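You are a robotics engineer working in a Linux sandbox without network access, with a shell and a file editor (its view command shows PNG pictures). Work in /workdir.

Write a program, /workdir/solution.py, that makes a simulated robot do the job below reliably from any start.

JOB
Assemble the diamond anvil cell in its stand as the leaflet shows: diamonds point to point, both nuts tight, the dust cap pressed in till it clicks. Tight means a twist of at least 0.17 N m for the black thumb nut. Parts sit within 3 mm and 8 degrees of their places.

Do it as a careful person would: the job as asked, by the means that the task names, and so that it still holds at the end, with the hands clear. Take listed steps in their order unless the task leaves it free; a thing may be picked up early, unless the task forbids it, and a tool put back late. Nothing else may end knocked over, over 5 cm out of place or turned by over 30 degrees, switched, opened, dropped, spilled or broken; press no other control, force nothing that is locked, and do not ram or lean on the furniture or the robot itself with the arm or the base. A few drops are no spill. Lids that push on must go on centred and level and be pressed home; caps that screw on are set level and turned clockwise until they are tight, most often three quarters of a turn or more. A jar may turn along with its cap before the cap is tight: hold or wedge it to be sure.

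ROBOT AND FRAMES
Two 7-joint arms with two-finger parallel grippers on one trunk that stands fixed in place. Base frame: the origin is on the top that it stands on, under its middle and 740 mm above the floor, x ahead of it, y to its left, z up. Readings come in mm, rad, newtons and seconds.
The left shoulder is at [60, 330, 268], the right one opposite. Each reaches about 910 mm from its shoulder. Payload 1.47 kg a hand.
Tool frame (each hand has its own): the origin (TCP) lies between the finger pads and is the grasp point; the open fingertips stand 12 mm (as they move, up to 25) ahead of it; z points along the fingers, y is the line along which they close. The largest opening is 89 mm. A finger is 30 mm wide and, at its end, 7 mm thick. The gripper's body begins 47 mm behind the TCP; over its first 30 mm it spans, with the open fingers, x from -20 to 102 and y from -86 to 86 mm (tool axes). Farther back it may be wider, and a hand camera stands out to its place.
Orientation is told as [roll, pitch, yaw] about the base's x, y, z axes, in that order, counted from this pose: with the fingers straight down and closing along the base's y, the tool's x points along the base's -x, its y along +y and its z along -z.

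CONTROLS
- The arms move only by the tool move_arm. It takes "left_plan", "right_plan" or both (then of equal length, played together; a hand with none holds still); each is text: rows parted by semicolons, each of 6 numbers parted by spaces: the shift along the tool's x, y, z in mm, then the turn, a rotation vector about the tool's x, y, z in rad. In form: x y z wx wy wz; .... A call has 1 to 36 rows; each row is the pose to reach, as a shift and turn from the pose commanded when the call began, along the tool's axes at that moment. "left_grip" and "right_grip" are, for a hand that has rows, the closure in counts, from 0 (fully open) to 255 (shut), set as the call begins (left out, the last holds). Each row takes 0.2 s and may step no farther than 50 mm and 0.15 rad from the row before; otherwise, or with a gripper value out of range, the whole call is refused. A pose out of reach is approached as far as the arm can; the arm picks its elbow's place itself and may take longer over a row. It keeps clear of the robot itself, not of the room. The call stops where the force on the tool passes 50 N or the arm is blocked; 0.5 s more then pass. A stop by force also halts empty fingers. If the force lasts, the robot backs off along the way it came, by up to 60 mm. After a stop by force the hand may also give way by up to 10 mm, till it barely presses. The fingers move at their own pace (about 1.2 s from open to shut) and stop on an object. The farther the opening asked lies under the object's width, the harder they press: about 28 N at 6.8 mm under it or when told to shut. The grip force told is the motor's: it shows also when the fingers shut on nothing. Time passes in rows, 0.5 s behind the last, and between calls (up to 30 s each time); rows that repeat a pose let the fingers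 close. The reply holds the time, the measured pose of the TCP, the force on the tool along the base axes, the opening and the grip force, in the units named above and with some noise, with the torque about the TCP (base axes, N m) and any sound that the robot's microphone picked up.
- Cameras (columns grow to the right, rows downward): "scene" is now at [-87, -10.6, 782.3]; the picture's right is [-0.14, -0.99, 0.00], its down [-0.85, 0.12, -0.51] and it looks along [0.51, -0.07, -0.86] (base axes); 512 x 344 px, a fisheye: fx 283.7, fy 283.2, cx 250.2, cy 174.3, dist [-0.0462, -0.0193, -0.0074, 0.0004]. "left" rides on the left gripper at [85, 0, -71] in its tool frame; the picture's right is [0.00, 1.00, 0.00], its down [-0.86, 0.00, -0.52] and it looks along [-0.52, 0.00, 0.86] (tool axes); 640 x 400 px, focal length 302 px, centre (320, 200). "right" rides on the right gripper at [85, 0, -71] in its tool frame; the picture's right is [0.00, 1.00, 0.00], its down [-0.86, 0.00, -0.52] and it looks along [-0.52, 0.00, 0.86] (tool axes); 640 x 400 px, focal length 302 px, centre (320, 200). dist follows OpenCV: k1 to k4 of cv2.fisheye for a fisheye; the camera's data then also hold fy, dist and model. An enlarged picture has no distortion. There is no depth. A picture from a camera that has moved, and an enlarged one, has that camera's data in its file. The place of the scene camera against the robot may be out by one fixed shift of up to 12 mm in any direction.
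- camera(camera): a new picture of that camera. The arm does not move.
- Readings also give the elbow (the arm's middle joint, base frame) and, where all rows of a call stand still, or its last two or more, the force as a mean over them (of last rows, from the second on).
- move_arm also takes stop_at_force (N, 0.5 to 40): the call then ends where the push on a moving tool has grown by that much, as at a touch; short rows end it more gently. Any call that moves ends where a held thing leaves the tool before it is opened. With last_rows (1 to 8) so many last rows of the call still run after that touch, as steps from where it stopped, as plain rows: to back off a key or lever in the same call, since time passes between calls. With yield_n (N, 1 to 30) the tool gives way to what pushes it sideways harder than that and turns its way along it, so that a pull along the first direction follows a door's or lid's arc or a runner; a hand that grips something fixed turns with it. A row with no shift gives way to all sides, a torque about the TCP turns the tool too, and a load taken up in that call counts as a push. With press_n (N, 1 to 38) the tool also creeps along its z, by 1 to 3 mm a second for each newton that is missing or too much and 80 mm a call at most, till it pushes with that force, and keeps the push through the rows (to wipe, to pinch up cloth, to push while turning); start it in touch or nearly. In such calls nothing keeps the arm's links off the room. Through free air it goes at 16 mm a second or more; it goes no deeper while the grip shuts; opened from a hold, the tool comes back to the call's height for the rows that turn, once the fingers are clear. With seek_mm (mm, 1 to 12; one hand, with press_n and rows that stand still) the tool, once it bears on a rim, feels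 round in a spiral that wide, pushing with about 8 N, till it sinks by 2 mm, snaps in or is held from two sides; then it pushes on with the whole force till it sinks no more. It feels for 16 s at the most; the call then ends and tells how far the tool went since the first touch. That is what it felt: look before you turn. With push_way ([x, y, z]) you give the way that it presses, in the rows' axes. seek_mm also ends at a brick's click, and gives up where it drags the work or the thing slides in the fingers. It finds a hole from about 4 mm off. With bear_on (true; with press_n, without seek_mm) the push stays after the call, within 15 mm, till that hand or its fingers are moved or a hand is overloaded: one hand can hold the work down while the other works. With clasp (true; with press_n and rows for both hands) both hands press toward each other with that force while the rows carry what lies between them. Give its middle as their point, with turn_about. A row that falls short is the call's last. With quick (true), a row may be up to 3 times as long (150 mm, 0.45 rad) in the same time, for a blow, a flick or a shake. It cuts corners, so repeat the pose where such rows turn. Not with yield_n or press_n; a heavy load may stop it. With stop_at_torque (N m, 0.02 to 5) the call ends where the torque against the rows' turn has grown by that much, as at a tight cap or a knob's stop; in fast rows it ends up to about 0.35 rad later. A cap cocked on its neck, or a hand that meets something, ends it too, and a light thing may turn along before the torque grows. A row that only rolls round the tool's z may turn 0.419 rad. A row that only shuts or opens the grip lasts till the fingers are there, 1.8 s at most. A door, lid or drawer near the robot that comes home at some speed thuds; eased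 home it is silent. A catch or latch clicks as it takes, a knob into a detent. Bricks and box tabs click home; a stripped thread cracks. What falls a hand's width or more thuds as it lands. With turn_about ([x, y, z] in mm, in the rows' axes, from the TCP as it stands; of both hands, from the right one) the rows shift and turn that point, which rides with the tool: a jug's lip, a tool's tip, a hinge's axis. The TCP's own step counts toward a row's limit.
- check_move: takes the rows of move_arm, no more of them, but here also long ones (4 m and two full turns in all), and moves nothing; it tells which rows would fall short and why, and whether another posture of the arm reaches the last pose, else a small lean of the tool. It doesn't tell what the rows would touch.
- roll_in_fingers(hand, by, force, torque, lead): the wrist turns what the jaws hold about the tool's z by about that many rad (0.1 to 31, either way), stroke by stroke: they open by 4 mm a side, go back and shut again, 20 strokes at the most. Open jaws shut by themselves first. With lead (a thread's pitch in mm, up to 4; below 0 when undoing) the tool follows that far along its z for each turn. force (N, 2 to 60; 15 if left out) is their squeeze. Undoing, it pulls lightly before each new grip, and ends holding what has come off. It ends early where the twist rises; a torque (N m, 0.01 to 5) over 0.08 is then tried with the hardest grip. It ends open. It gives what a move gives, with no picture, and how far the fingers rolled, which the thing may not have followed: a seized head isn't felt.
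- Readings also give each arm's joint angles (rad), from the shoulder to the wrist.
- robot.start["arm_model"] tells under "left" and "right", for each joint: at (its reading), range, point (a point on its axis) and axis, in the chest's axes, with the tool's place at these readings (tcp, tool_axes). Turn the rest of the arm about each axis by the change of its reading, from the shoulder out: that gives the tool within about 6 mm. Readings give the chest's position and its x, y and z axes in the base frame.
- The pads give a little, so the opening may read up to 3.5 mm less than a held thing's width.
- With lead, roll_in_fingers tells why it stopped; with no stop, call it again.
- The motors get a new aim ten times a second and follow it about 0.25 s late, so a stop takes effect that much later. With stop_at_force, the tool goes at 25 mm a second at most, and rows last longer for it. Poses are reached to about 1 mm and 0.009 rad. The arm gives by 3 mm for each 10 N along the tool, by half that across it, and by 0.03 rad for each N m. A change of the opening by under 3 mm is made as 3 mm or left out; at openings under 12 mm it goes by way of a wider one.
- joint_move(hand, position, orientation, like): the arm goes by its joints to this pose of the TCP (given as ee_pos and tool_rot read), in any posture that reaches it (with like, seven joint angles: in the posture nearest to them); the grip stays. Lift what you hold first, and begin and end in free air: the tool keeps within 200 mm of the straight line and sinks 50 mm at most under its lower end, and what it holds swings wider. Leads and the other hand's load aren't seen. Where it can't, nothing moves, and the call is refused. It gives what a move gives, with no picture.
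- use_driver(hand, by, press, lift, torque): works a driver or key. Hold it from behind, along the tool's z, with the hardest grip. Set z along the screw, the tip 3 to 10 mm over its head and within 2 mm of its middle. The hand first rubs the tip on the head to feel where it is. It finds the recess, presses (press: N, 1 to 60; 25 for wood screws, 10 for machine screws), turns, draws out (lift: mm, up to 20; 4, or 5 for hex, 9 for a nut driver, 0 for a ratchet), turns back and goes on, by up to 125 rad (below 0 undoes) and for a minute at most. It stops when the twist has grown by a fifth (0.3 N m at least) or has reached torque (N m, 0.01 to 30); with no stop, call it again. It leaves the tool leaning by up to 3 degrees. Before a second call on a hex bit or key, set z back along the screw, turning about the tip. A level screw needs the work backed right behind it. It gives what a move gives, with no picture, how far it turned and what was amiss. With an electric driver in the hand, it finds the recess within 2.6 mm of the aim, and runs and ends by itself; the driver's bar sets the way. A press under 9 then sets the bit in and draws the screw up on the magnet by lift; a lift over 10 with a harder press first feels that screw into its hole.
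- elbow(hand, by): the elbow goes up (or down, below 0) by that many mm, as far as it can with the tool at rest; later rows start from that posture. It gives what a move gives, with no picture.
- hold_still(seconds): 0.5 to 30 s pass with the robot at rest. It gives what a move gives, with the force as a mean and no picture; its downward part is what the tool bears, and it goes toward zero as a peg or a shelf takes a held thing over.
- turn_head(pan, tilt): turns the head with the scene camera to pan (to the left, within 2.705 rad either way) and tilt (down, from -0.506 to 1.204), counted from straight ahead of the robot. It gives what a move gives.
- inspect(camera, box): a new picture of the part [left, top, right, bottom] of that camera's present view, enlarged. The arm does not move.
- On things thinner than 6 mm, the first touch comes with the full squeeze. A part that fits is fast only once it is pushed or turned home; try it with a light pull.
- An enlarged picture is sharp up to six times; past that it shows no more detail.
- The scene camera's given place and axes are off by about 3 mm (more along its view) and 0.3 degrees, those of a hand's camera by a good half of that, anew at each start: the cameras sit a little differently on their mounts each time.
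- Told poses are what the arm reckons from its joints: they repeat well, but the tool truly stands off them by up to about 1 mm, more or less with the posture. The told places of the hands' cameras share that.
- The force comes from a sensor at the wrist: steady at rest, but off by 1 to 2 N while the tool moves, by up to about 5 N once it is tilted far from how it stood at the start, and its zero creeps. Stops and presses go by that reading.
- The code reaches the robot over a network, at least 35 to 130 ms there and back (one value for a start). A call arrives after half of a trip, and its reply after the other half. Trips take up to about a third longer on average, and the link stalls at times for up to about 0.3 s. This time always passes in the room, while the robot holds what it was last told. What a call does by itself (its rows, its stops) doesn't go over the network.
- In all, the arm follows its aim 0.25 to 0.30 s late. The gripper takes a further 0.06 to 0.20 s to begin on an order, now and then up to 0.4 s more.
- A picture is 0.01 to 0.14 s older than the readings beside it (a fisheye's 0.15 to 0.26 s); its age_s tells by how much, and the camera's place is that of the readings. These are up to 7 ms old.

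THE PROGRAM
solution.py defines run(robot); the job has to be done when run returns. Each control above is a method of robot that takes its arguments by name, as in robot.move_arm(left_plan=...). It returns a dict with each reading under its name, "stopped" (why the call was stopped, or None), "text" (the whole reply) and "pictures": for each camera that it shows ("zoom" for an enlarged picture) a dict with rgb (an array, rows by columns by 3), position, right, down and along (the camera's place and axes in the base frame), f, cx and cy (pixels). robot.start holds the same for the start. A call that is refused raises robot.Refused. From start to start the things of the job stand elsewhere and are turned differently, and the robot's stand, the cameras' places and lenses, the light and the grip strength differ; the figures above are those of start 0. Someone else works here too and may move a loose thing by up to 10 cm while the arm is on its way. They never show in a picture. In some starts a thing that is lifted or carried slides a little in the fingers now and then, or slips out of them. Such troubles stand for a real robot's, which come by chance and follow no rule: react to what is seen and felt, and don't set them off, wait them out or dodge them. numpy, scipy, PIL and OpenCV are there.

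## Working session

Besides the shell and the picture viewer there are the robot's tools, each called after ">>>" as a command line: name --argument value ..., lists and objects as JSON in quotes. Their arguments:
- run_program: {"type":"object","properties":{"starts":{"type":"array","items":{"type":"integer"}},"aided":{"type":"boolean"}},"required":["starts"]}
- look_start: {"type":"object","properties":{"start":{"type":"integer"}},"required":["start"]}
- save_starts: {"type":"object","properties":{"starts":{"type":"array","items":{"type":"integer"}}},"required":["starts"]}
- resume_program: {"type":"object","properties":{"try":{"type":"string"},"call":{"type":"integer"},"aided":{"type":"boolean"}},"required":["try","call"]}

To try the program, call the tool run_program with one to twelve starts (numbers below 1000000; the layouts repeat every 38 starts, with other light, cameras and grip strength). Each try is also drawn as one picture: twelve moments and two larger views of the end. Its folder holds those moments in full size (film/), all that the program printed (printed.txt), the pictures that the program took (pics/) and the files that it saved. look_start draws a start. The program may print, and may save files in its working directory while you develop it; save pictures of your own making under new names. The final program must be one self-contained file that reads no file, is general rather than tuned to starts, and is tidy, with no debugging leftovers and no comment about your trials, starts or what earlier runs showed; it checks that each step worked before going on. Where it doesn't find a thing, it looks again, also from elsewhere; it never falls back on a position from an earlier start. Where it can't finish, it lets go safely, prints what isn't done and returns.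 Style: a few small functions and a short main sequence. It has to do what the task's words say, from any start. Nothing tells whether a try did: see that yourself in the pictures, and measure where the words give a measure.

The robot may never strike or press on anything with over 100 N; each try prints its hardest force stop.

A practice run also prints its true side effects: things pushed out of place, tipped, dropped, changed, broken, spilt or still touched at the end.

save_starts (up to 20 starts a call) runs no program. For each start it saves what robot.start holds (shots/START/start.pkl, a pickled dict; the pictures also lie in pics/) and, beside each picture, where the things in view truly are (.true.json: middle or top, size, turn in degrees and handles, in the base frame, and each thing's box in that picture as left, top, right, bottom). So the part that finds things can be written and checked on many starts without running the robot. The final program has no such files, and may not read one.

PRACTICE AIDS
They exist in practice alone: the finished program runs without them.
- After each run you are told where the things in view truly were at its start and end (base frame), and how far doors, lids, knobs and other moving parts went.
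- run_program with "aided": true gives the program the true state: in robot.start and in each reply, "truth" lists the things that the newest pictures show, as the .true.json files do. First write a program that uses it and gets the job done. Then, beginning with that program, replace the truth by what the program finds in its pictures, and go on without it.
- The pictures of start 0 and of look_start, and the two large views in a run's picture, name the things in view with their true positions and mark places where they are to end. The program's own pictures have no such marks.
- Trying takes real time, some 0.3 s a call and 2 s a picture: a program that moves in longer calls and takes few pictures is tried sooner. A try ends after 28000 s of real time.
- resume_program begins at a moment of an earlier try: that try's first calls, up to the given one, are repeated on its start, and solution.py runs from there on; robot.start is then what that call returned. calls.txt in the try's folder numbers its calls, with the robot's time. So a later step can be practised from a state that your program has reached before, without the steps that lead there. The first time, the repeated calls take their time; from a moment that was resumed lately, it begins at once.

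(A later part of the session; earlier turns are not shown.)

```bash
cd /workdir && cat src/h_survey.py src/j_main.py
```

```text
# ---------------------------------------------------------------- finding things

def find_stand(bench, views):
    match = find_level(STAND, [view.without(bench.boards, 0) for view in views], (290, -60), 230, PI / 2)
    if match.share < 0.5:
        raise Trouble("the stand is not in sight")
    turned_round = bench.stand is not None and match.pose[:3, 0] @ bench.stand[:3, 0] < 0
    bench.stand = match.pose @ spin(PI * turned_round)


def calibrate(bench, arm):
    centre, views = bench.stand[:3, 3] + 25 * UP, []
    for swing, distance, slant in ((0, 320, 0.25), (0.9, 210, 0.3), (1.75, 320, 0.55), (2.6, 210, 0.5),
                                   (-0.9, 210, 0.5), (-1.75, 320, 0.55), (-2.6, 210, 0.3)):
        options = [Option(-share - way / 600, arm, viewpoint(centre, way, arm.outward(centre) + share * swing, slant), None)
                   for share, way in product((1, 0.75, 0.5, 0), (distance, 210))]
        bench.travel(arm, bench.choose(options).pose)
        views.append(arm.view(centre, 62))
    bench.stand = fit_mount(arm, views, bench.stand)


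def find_furniture(bench, views):
    """The two boards, and the things round the bench that the hands must keep off."""
    found = bench.cell

    def add(solid, centre, reach, swing):
        match = find_level(solid, [view.without(found, 0) for view in views], centre[:2], reach, swing)
        found.append(Thing(solid, match.pose))
        return [found[-1]] if match.share > 0.35 else []

    boards = add(ANVIL_BOARD, (300, -270), 150, 0.3) + add(PLATEN_BOARD, (300, 100), 160, 0.4)
    if len(boards) < 2:
        raise Trouble("the boards are not in sight")
    basket = add(BASKET, apply(boards[0].pose, (170, 610, 0)), 70, 0.4)
    leaflet = [Thing(LEAFLET, rim.pose) for rim in add(LEAFLET_RIM, apply(boards[0].pose, (175, 230, 0)), 70, 0.3)]
    bench.boards, bench.scenery = boards, [*basket, *leaflet, Thing(CART, boards[0].pose), Thing(ROBOT, pose())]


def table_colour(bench, views):
    plans = [view.without(bench.boards + bench.scenery + bench.cell).plan(np.array([250, -50, 0.0]), 160, 4) for view in views]
    return np.median(np.concatenate([colours[seen] for colours, seen in plans]), 0)


def follow_stand(bench, views):
    """Bring the stand's pose up to date, by its guides or by the uppermost platen in it."""
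    mark = ([Thing(GUIDES, pose())] + [step for step in bench.done if step.solid in PLATENS])[-1]
    guess = shifted(bench.stand, -bench.stand[2, 3] * UP) @ mark.pose
    match = best(fit(mark.solid, views, guess, slack, (5, 5, 0.02, 1e-5, 1e-5, 0.1)) for slack in (1, 3))
    if match.share < 0.5:
        raise Trouble("the stand is not where it was")
    bench.stand = match.pose @ inv(mark.pose)
    bench.remap()


def examine(bench, solids, point, expected=None):
    """Look closely for a part of one of these kinds that is not known yet."""
    half, reach = (28, 9) if KINDS[solids[0]].colours else (62, 15)
    views = bench.look(point, half)
    matches = [find_part(solid, views, point, reach) for solid in solids]
    perch = np.array([*point[:2], bench.ground.height(point, 5) + 7])
    if 6 < perch[2] - point[2] < 30 and not any(convincing(match, views) for match in matches):
        matches += [find_part(solid, views, perch, reach) for solid in solids if solid is not PIN]
    if expected is not None:
        matches.append(fit(solids[0], views, expected, 1))
    matches += [fit(solid, views, best(matches).pose, 1) for solid in solids if solid in PLATENS]
    match = best(m for m in matches if convincing(m, views))
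    if match and not any(t.solid is match.solid and norm(t.at - match.pose[:3, 3]) < 6 for t in bench.loose + bench.cell):
        return Thing(match.solid, match.pose)


def blobs(bench, views, colours):
    """Small patches of these colours, plainest first."""
    points, share = bench.ground.drape(views, lambda view: blots(view, bench.boards + bench.cell, colours)
                                       * (0.4 + 0.6 * view.without(bench.scenery).clear))
    ring = ndimage.percentile_filter(share, 80, footprint=disc(11) - np.pad(disc(10), 1))
    return [point for value, point in peaks(ndimage.gaussian_filter(share - 0.9 * ring, 2), points, 12, 20) if value > 0.08]


def strays(bench, views, size):
    """Patches of about this size whose edges were not there at first, then ones that the ground does not explain."""
    known = bench.loose + bench.cell[1:] + bench.scenery
    (points, now), (_, before) = (bench.ground.drape([view.without(known, 1) for view in seen], texture)
                                  for seen in (views, bench.first_views))
    steps = ndimage.morphological_gradient(bench.ground.height(points), 7) > 0
    for usual, count in (before, 3), (steps * 1.0, 6):
        odd = ndimage.gaussian_filter(np.maximum(now - ndimage.grey_dilation(usual, 3), 0), size / 8)
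        yield [point for value, point in peaks(odd, points, count, 20 + size / 2) if value > 2.4 / size]


def hunches(bench, views, solid):
    """Points at which a part may lie, likeliest first."""
    new, odd = strays(bench, views, 24 if KINDS[solid].colours else 60)
    views = [view.without(bench.loose + [t for t in bench.cell if not t.solid.blocks]) for view in views]
    if solid is PIN:
        in_cell = [apply(bench.stand, (s * 20, 0, 35)) for s in SIDES if bench.done]
        yield from [*new, *in_cell, *apply(bench.boards[0].pose, [(*holder, 12) for holder in PIN_HOLDERS]), *odd]
    elif solid in PLATENS:
        hidden = bench.scenery + bench.cell
        for _ in range(6):
            views = [view.without(hidden) for view in views]
            T = search(DRILLED, views, attitudes(DRILLED), np.array([280.0, 60, 4]), 240, [-4, 0, 4], 2.5)[0]
            hidden = [Thing(DRILLED, T)]
            yield from [T[:3, 3], *new]
    else:
        coloured = blobs(bench, views, KINDS[solid].colours)
        yield from coloured[:2] + new + coloured[2:] + odd


def take_stock(bench, views):
    """Look for every part that is still needed and whose place is not known."""
    def missing(solid):
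        return sum(s.solid is solid for s in STEPS) > sum(t.solid is solid for t in bench.done + bench.loose)

    def untried(point):
        known = [part.at for part in bench.loose]
        known += [at for when, kinds, at in bench.examined if kinds == family and bench.surveys - when < 2]
        return all(norm(point - at) > 13 for at in known)

    small = CAP, ROCKER, GASKET, SPRING, NUT, ANVIL
    if bench.loose + bench.done and missing(bench.step.solid):
        bench.add(examine(bench, [bench.step.solid], bench.seat[:3, 3] + 4 * UP, bench.seat))
    for family in PLATENS, (PIN,), small:
        for solid in filter(missing, family):
            for point in islice(filter(untried, hunches(bench, views, solid)), 5):
                bench.examined.append((bench.surveys, family, point))
                if part := examine(bench, family, point):
                    bench.examined.pop()
                    bench.add(part)
                if not missing(solid):
                    break


def doubt_cell(bench):
    """Untick the parts that stand free in the open cell, so that they are looked at again."""
    covered = any(apart(part.at, bench.stand[:3, 3]) < 40 for part in bench.loose) or bench.closed
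    if not covered and any(part.solid is bench.step.solid for part in bench.loose):
        for step in [s for s in STEPS[:5] if s in bench.done][-1:] + [s for s in bench.done if s.solid is PIN]:
            bench.done.remove(step)
            bench.add(Thing(step.solid, bench.stand @ step.pose))


def survey(bench):
    empty_hands(bench)
    views = bench.look_round()
    find_stand(bench, views)
    if not bench.boards:
        for arm in reversed(bench.arms):
            calibrate(bench, arm)
        find_furniture(bench, views)
        bench.first_views = views
        for arm in bench.arms:
            arm.white = table_colour(bench, [view for view in views if view.arm is arm])
    bench.remap()
    take_stock(bench, views)
    doubt_cell(bench)
    bench.lost = False


def next_part(bench):
    """The loose part that suits the present step best, freshly seen from near by."""
    def effort(part):
        upended = 0 if part.solid in EITHER_WAY_UP else tilt(part.pose @ bench.step.pose)
        return apart(part.at, bench.seat[:3, 3]) > 60, round(upended / 0.2), apart(part.at, bench.seat[:3, 3])

    part = min((part for part in bench.loose if part.solid is bench.step.solid), key=effort, default=None)
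    if part:
        bench.loose.remove(part)
        bench.remap()
        part = examine(bench, [part.solid], part.at, part.pose)
    if not part:
        raise Trouble("it is not in sight")
    return part


# ---------------------------------------------------------------- the job

THREAD_PITCH, NUT_TWIST, CAP_PUSH = 1, 0.25, 38
TRIES, KNOCKS = 40, 4


def in_its_seat(bench, part):
    """Whether a part stands squarely in its seat; a nut or the cap may still stand proud."""
    off = inv(bench.seat) @ part.pose
    upright = abs(off[2, 2]) if part.solid in EITHER_WAY_UP else off[2, 2]
    square = part.solid not in PLATENS or abs(off[1, 0]) < 0.06
    return square and upright > np.cos(0.1) and norm(off[:2, 3]) < 2.3 and -2.3 < off[2, 3] < PROUD.get(part.solid, 0) + 2.3


def screw(arm, travel):
    """Turn the nut between the fingers down by so many mm at the most. Tells whether it got tight."""
    left = 2 * PI * travel / THREAD_PITCH
    while left > 0.5:
        reply = arm.read(arm.robot.roll_in_fingers(hand=arm.name, by=min(left, 31), lead=THREAD_PITCH, torque=NUT_TWIST))
        arm.load = None
        if reply["stopped"]:
            return "torque asked for" in reply["stopped"]
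        left -= max(reply["fingers rolled"], 1)
    return False


def place(bench):
    """Look at the present step's part: tick it off if it sits in its place, else bring it nearer to that."""
    part = next_part(bench)
    if not in_its_seat(bench, part) and norm(part.at - bench.seat[:3, 3]) < 15:
        follow_stand(bench, bench.look(bench.stand[:3, 3] + 40 * UP, 65))
    seated, proud = in_its_seat(bench, part), part.at[2] - bench.seat[2, 3]
    if seated and (part.solid is not NUT or proud < 1.8):
        bench.done.append(bench.step)
        bench.remap()
        return
    arm, direct = (take_hold if seated else pick_up)(bench, part)
    if not seated:
        (insert if direct else set_down)(bench, arm)
    if direct and part.solid is NUT:
        screw(arm, (proud if seated else PROUD[NUT]) - 0.4)
        bench.add(Thing(NUT, bench.seat))
    let_go(bench, arm)


def tighten(bench):
    """Tighten a nut. Both are run down first, since one alone would rock the platen on the diamonds."""
    follow_stand(bench, bench.look(bench.stand[:3, 3] + 70 * UP, 60))
    arm, square = take_hold(bench, Thing(NUT, bench.seat))
    if square and screw(arm, 2.5):
        bench.fastened.append(bench.step)
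    arm.load = None
    let_go(bench, arm)


def press_home(bench):
    """Press on the cap with shut fingers, and listen for its click."""
    follow_stand(bench, bench.look(bench.stand[:3, 3] + 70 * UP, 60))
    top = bench.seat[:3, 3] + (9.3 + tip(0)) * UP
    _, arm, T, _ = bench.choose([option for turn in spins(CAP)
                                 for option in bench.options(bench.nearest_arms(top), moved_to(turn @ FLIP, top), 0)])
    bench.travel(arm, shifted(T, 20 * UP), 0)
    if not arm.feel(shifted(T, -5 * UP), 3, 2) or arm.pose[2, 3] > top[2] + 5:
        raise Trouble("the fingers did not come down on it")
    arm.play([arm.aim] * 16, press_n=CAP_PUSH)
    if not arm.heard_click:
        arm.play([along(arm.aim, 2)] * 4)
    arm.play(arm.path([along(arm.aim, -40)], 8, 0.1))
    if any(arm.heard_click for arm in bench.arms):
        bench.fastened.append(bench.step)


JOB = [*[(place, step) for step in STEPS[:-1]], *[(tighten, step) for step in STEPS[-3:-1]],
       (place, STEPS[-1]), (press_home, STEPS[-1])]


def outstanding(bench):
    return [(action, step) for action, step in JOB if step not in (bench.done if action is place else bench.fastened)]


def attempt(robot, bench, action):
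    """Tells whether an action went without trouble. After a trouble the bench has to be looked over afresh."""
    try:
        action(bench)
        return True
    except (Trouble, robot.Refused) as trouble:
        print(f"{KINDS[bench.step.solid].name}: {trouble}")
        bench.lost = True
        return False


def withdraw(bench):
    empty_hands(bench)
    bench.use(None)


def run(robot):
    bench, tries = Bench(robot), {}
    while left := outstanding(bench):
        tries = {job: tries.get(job, 0) + (job == left[0]) for job in left}
        if tries[left[0]] > TRIES or sum(arm.knocks for arm in bench.arms) > KNOCKS:
            break
        action, bench.step = left[0]
        attempt(robot, bench, survey if bench.lost else action)
    if not any(attempt(robot, bench, withdraw) for _ in range(3)):
        print("Not done: the hands are not clear")
    for action, step in left:
        print("Not done:", action.__name__.replace("_", " "), KINDS[step.solid].name)
```

```bash
cd /workdir && cat src/g_bench.py src/i_hands.py
```

```text
# ---------------------------------------------------------------- the bench

PARKED = {"left": tool((330, 330, 280), PI), "right": tool((330, -500, 320), PI)}
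LOOKOUTS = {"left": [tool((400, 110, 300), PI, 0.2), tool((290, 60, 300), PI), tool((260, 10, 300), PI / 2)],
            "right": [tool((420, -260, 300), PI, 0.2), tool((290, -240, 300), PI), tool((260, -170, 300), -PI / 2)]}
SMALL_PART, TALLEST_PART, TALLEST_THING = 24, 96, 320
Option = namedtuple("Option", "cost arm pose detail")


def alike(A, B, closeness=1):
    return (norm((A - B)[:3], axis=0) < closeness * np.array([0.63, 0.63, 0.245, 40])).all()


class Bench:
    """Both arms, and what is known about the things in front of them."""

    def __init__(self, robot):
        self.arms = [Arm(robot, name) for name in ("left", "right")]
        self.unparked, self.surveys, self.lost = set(self.arms), 0, True
        self.boards, self.scenery, self.loose, self.done, self.fastened = [], [], [], [], []
        self.stand = self.ground = self.step = None
        self.first_views, self.spent_grasps, self.examined = [], [], []

    @property
    def seat(self):
        return self.stand @ self.step.pose

    @property
    def cell(self):
        return [Thing(STAND, self.stand)] + [Thing(step.solid, self.stand @ step.pose) for step in self.done]

    @property
    def closed(self):
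        return any(step.solid is DRILLED for step in self.done)

    def remap(self):
        self.ground = Ground(self.boards + self.scenery + self.cell + self.loose)

    def add(self, part=None):
        self.loose += [part] if part else []
        self.remap()

    def use(self, arm):
        """Park every arm but this one."""
        for other in [a for a in self.arms if a in self.unparked and a is not arm]:
            other.go(*self.route(other, PARKED[other.name]))
            other.way_back = []
        self.unparked = {arm}

    def clearances(self, arm, poses):
        """The least heights of the tool at these poses. A part is carried low, so that it cannot fall far."""
        points = np.concatenate([*hand_points(round(arm.opening)), *([arm.load.box()] if arm.load else hand_points(20))])
        swept = np.array([apply(T, points) - T[2, 3] * UP for T in poses])
        heights, unknown = self.ground.height(swept, 14), SMALL_PART if arm.load and not self.lost else TALLEST_PART
        return (np.maximum(heights * (heights < TALLEST_THING), unknown) - swept[..., 2]).max(1) + 14 + 15 * arm.knocks

    def route(self, arm, goal):
        """Up, out, across and down to a goal, over everything on the way."""
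        if self.ground is None:
            return [goal]
        out, back = (arm.way_out(T)[:1 + (between(arm.aim, goal) > 150)] for T in (arm.aim, goal))
        poses = [out[0], *arm.path(out[1:] + back[::-1], arm.stride)]
        levels = ndimage.maximum_filter1d(self.clearances(arm, poses), 3)
        levels = np.minimum(np.maximum.accumulate(levels), np.maximum.accumulate(levels[::-1])[::-1])
        levels = np.maximum(levels, min(arm.aim[2, 3], goal[2, 3]) if arm.load else [T[2, 3] for T in poses])
        return [moved_to(T, (*T[:2, 3], level)) for T, level in zip(poses, levels)] + [goal]

    def travel(self, arm, goal, opening=None):
        """Take a hand to a goal. It rises before its fingers spread; where the goal is cramped, it comes down slowly."""
        self.use(arm)
        route, cramped = self.route(arm, goal), self.ground and self.ground.crowding(goal, opening or arm.opening) > 1
        if (opening or 0) > arm.opening + 3:
            arm.go(route[0])
        arm.go(*route[:-1] if cramped else route, opening=opening)
        arm.way_back = route[-2:len(route) // 3:-1]
        if cramped:
            arm.go(goal, stride=8)

    def options(self, arms, T, opening, cost=0, detail=None):
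        """What it costs each of these arms to take a pose."""
        cost += self.ground.crowding(T, opening) if T[2, 2] < -0.19 else np.inf
        return [Option(cost + arm.strain(T) + 10 * (arm is not arms[0]), arm, T, detail) for arm in arms if cost < np.inf]

    def choose(self, options, limit=1.7 * TOUCH):
        """The cheapest option that its arm can reach. Ones close to an option that it cannot reach come last."""
        options, missed = sorted((o for o in options if o.cost < limit), key=lambda o: o.cost), []
        for closeness, option in product((1, 0.25), options):
            if len(missed) < 200 and not any(o.arm is option.arm and alike(o.pose, option.pose, closeness) for o in missed):
                self.use(option.arm)
                if option.arm.can(*self.route(option.arm, option.arm.above(option.pose, 30)), option.pose):
                    return option
                missed.append(option)
        raise Trouble("there is no room for the hand")

    def nearest_arms(self, point):
        return sorted(self.arms, key=lambda arm: apart(arm.shoulder, point) - 60 * (arm in self.unparked))

    def viewpoints(self, arms, point, earlier):
        """Options for a free sight of a point, at a good angle to an earlier view."""
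        for arm, swing, (slant, pitch), distance in product(arms, np.arange(-2.4, 2.5, 0.4),
                                                            ((0.5, 0), (0.3, -0.3), (0.25, -0.5)), (240, 300)):
            T = viewpoint(point, distance, arm.outward(point) + swing + 0.2 * np.sin(self.surveys), slant, pitch)
            sight = unit(apply(T, LENS) - point)
            hidden = self.ground.gap(point + np.outer(np.arange(14, 200, 2), sight), 1) < 0
            angles = [np.arccos(min(1, sight @ unit(view.camera[:3, 3] - point))) for view in earlier]
            cost = 3 * hidden - pitch + distance / 60 + 6 * sum(abs(a - 0.72) for a in angles) + 10 * (arm is not arms[0])
            yield from self.options([arm], T, WIDE_OPEN, cost + 0.4 * abs(abs(swing) - 0.8))

    def look(self, point, half):
        """Two enlarged views of a point, from different sides."""
        views, arms = [], self.nearest_arms(point)
        for _ in range(2):
            option = self.choose(self.viewpoints(arms, point, views))
            self.travel(option.arm, option.pose, WIDE_OPEN)
            views.append(option.arm.view(point, half))
            views[-1].blockers = [thing for thing in self.boards + self.cell + self.loose if apart(thing.at, point) < 150]
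        return views

    def look_round(self):
        """Views of the whole bench, each time from somewhat other places."""
        views, phase = [], 2.4 * self.surveys
        change = pose((25 * np.cos(phase) - 25, 50 * np.sin(phase), 0), (0, 0, 0.4 * np.sin(2 * phase)))
        self.surveys += 1
        for arm in self.arms:
            for T in LOOKOUTS[arm.name]:
                self.travel(arm, T @ change, WIDE_OPEN)
                views.append(arm.view())
        return views


# ---------------------------------------------------------------- handling

SPARE = 6
DETOUR = 9
PITCHES = np.radians(np.arange(-90, 181, 15))
Hold = namedtuple("Hold", "pose width cost")


def spins(solid):
    """The turns about its own axis that leave a part as it was."""
    return [spin(a) for a in np.linspace(0, 2 * PI, 2 if solid in PLATENS else 24, endpoint=False)]


def holds(solid, pitches):
    """Ways to have a part between the fingers: the tool's pose when the part stands upright at the origin."""
    kind, (low, high) = KINDS[solid], KINDS[solid].band
    axis, end = np.outer(np.arange(low + 0.25, high, 0.5), UP), tip(kind.width)
    approaches = [(max(high - 5, (low + high) / 2), pitch) for pitch in pitches]
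    approaches += [(0, pitch) for pitch in pitches if solid is PIN and 1 < pitch < 2.2]
    for (level, pitch), across, deep in product(approaches, (0, 5, -5, 9, -9, 12, -12), (-1, 0, 1, 2, 3.5, 5)):
        T = tool(level * UP, 0, pitch) @ pose((across, 0, deep - end))
        x, _, z = apply(inv(T), axis).T
        grip = 0.5 * np.clip(np.minimum(15 - abs(x), end - z) / 3, 0, 1).sum() + 1.5
        if grip > 3.5 and (solid is not STUDDED or pitch == across == 0 and grip < kind.bite + 0.1):
            yield Hold(T, kind.width, 0.5 * max(0, kind.bite - grip) + 0.02 * deep + 0.05 * abs(across))
    if solid is STUDDED:
        yield from [Hold(tool((STUD_X, 0, 72), s * PI / 2), 5.8, 3) for s in SIDES]
    if len(pitches) > 1 and solid not in PLATENS:
        z = solid.pieces[0][:, 2]
        for across, deep in product((0, 6, -6, 11, -11), (-3, -1, 1, 3)):
            T = tool((0, 0, (z.min() + z.max()) / 2), 0, PI / 2) @ spin(PI / 2) @ pose((across, 0, deep - end))
            yield Hold(T, np.ptp(z), 4 - deep + 0.05 * abs(across))


def seatings(bench, arms, hold):
    """Options for putting a part that is held in this way into its seat."""
    solid, seat = bench.step.solid, moved_to(bench.stand, bench.seat[:3, 3])
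    askew, aside = PI - tilt(hold.pose), norm(inv(hold.pose)[:2, 3])
    if abs(hold.pose[2, 1]) > 0.2 or solid is NUT and (askew > 0.06 or aside > 1.6):
        return []
    return [option for turn in spins(solid)
            for option in bench.options(arms, seat @ turn @ hold.pose, hold.width + SPARE, 6 * askew, turn)]


def restings(solid, hold):
    """Ways to set a held part down at the origin: the tool's poses, with a cost for how far from upright it will lie."""
    for pitch in np.radians(np.arange(-45, 76, 5)):
        T = tool((0, 0, 0), 0, pitch)
        part = Thing(solid, T @ inv(hold.pose))
        quarters = round(tilt(part.pose) / (PI / 2))
        askew = abs(tilt(part.pose) - quarters * PI / 2)
        quarters %= 2 if solid in EITHER_WAY_UP else 4
        wobble = askew / (0.33 if quarters else KINDS[solid].steady + 1e-6)
        if wobble < 1 and (quarters or solid is not PIN):
            yield 2 * DETOUR * quarters + 3 * wobble ** 2, shifted(T, (*-part.at[:2], -part.points()[:, 2].min()))


def grasps(bench, part, pitches):
    """Options for picking a part up, each with its hold and whether it can go straight to its seat from there."""
    arms, bare = bench.nearest_arms(part.at), Ground([])
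    T = part.pose @ moved_to(bench.step.pose, (0, 0, 0))
    if part.solid not in PLATENS:
        lean = min((0, PI / 2, PI), key=lambda level: abs(level - tilt(T)))
        T = pose(part.at) @ spin(heading(T[:3, 2])) @ pose(turn=(0, lean if abs(lean - tilt(T)) < 0.09 else tilt(T), 0))
    frames = [T @ end @ turn for turn in spins(part.solid) for end in [pose(), FLIP][:1 + (part.solid in EITHER_WAY_UP)]]
    for hold in holds(part.solid, pitches):
        options = [option for frame in frames if frame[2, 2] > -0.1 or part.solid not in EITHER_WAY_UP
                   for option in bench.options(arms, frame @ hold.pose, hold.width + SPARE, hold.cost)]
        if not any(option.cost < 2 * TOUCH for option in options):
            continue
        direct = min([option.cost for option in seatings(bench, arms[:1], hold)], default=np.inf)
        detour = DETOUR + min([cost + bare.crowding(T, hold.width) for cost, T in restings(part.solid, hold)], default=np.inf)
        for option in options:
            blame = 6 * sum(alike(option.pose, T) for T in bench.spent_grasps)
            yield option._replace(cost=option.cost + min(direct, detour) + blame, detail=(hold, direct < detour))


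def let_go(bench, arm, rise=20):
    """Open the fingers a little and draw them up. What they held lies loose from then on."""
    bench.add(*arm.held)
    arm.load = None
    arm.grip(arm.opening + SPARE)
    arm.go(arm.above(arm.aim, rise), stride=8)


def take_hold(bench, part):
    """Close a hand on a part. Gives its arm, and whether the part can go straight to its seat in this hold."""
    bench.nearest_arms(part.at)[0].grip(KINDS[part.solid].width + SPARE)
    try:
        _, arm, T, (hold, direct) = bench.choose(grasps(bench, part, [0]), 3)
    except Trouble:
        _, arm, T, (hold, direct) = bench.choose(grasps(bench, part, PITCHES), 3 * TOUCH)
    bench.spent_grasps.append(T)
    bench.travel(arm, arm.above(T, max(30, part.points()[:, 2].max() + 40 - T[2, 3])), hold.width + SPARE)
    arm.feel(T, 5)
    if norm(arm.pose[:3, 3] - T[:3, 3]) > 2.5:
        arm.go(arm.above(arm.aim, 20), stride=8)
        raise Trouble("the fingers did not get down to it")
    arm.grip(0)
    if abs(arm.opening - hold.width) > 2.5:
        let_go(bench, arm)
        raise Trouble("the fingers did not close on it")
    held = inv(arm.pose) @ T @ inv(hold.pose) @ moved_to(bench.step.pose, (0, 0, 0))
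    arm.load = Thing(part.solid, shifted(held, (0, -(inv(arm.pose) @ T)[1, 3], 0)))
    if direct:
        bench.spent_grasps.pop()
    return arm, direct


def pick_up(bench, part):
    """Take hold of a part and lift it, but not with the cell hanging on it."""
    arm, direct = take_hold(bench, part)
    start, in_cell = arm.aim, apart(part.at, bench.stand[:3, 3]) < 45
    if arm.feel(arm.above(start, 25), (8 if part.solid in PLATENS else 4) if in_cell else 40):
        arm.feel(start, 8)
        let_go(bench, arm)
        raise Trouble("it is stuck")
    return arm, direct


def check_hold(bench, arm):
    """See how the part really sits between the fingers."""
    solid, expected = arm.load.solid, arm.pose @ arm.load.pose
    views = [arm.view(expected[:3, 3], 60 if solid in PLATENS else 40 if solid is PIN else 22)]
    matches = [fit(solid, views, shifted(expected, -slide * UP), 0.7, (0.5, 0.5, 1, 0.01, 0.01, 0.01)) for slide in range(10)]
    match = max([*matches, sharpen(solid, views, expected, 0.32, 6)],
                key=lambda m: m.score - norm((m.pose - expected)[:3, 3]) - 60 * tilt(inv(expected) @ m.pose))
    if not convincing(match, views):
        raise Trouble("it has moved in the fingers")
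    arm.load.pose = inv(arm.pose) @ match.pose


def present_hold(bench, arm):
    return Hold(moved_to(bench.step.pose, (0, 0, 0)) @ inv(arm.load.pose), arm.opening, 0)


def landings(bench, arm):
    """Options for setting the held part down on a free spot, from which it must be easy to take or to right."""
    hold, solid = present_hold(bench, arm), arm.load.solid
    spots = bench.ground.free_spots(arm.pose[:3, 3], 70 if solid in (*PLATENS, PIN) else 42)
    for (cost, T), (way, spot), turn in product(restings(solid, hold), spots, spins(None)):
        for option in bench.options([arm], shifted(turn @ T, spot), hold.width + SPARE, cost + way):
            axis = (option.pose @ inv(hold.pose))[:3, 2]
            attitude = (heading(axis) + PI, -0.3) if abs(axis[2]) < 0.5 else (arm.outward(spot), 0)
            later = min([2 * DETOUR, *(o.cost for o in bench.options([arm], tool(spot + 36 * UP, *attitude), 30))])
            yield option._replace(cost=option.cost + later)


def set_down(bench, arm):
    """Put the held part down, as nearly upright as can be."""
    T = bench.choose(landings(bench, arm), np.inf).pose
    bench.travel(arm, shifted(T, (TALLEST_PART if bench.lost else 30) * UP))
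    arm.feel(shifted(T, 5 * UP), 4) or arm.feel(shifted(T, -8 * UP), 3, 1.2)


def empty_hands(bench):
    """Put down what the hands hold. What has slipped into an unknown hold is lowered where it is."""
    for arm in [arm for arm in bench.arms if arm.shut]:
        arm.grip(0)
        if arm.load:
            set_down(bench, arm)
        elif arm.opening > 3:
            arm.feel(moved_to(arm.aim, (*arm.aim[:2, 3], 0)), 3)
        let_go(bench, arm, 70)


def lower(arm, height):
    """Bring the held part down till the tool is at this height; where it lands on a rim, feel round for the hole."""
    for _ in range(3):
        if not arm.feel(moved_to(arm.aim, (*arm.aim[:2, 3], height - 7)), 4, 2):
            raise Trouble("it met nothing in its seat")
        if arm.pose[2, 3] < height + 1.5:
            return
        arm.play([arm.aim] * 3, press_n=8, seek_mm=3, push_way=list(-arm.aim[2, :3]))
    raise Trouble("it does not go into its seat")


def vantages(bench, arm, yaw):
    """Options for seeing the cell with a part in the hand. While the cell is open, the part is kept beside it."""
    height, offsets = (143, [(-39, 0)]) if bench.closed else (120, product((-39, 0, 25), (75, -75)))
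    for offset in offsets:
        T = tool(bench.stand[:3, 3] + height * UP, yaw) @ pose((*offset, 0))
        T = shifted(T, max(0, *bench.clearances(arm, [T]) - T[2, 3]) * UP)
        yield Option(arm.strain(T) + (apart(T[:3, 3], arm.pose[:3, 3]) + T[2, 3] + offset[0] / 2) / 50, arm, T, None)


def insert(bench, arm):
    """Carry the held part to the cell, check both in pictures and lower it into its seat."""
    solid = arm.load.solid
    _, _, T, turn = bench.choose(seatings(bench, [arm], present_hold(bench, arm)))
    bench.travel(arm, bench.choose(vantages(bench, arm, lean_and_yaw(T)[1])).pose)
    check_hold(bench, arm)
    view = arm.view(bench.stand[:3, 3] + 40 * UP, 65).without(arm.held)
    view.blockers = bench.cell
    follow_stand(bench, [view])
    T = bench.choose([o for o in seatings(bench, [arm], present_hold(bench, arm)) if np.allclose(o.detail, turn)]).pose
    bench.travel(arm, shifted(T, (KINDS[solid].run + 10) * UP))
    lower(arm, T[2, 3] + PROUD.get(solid, 0))
```

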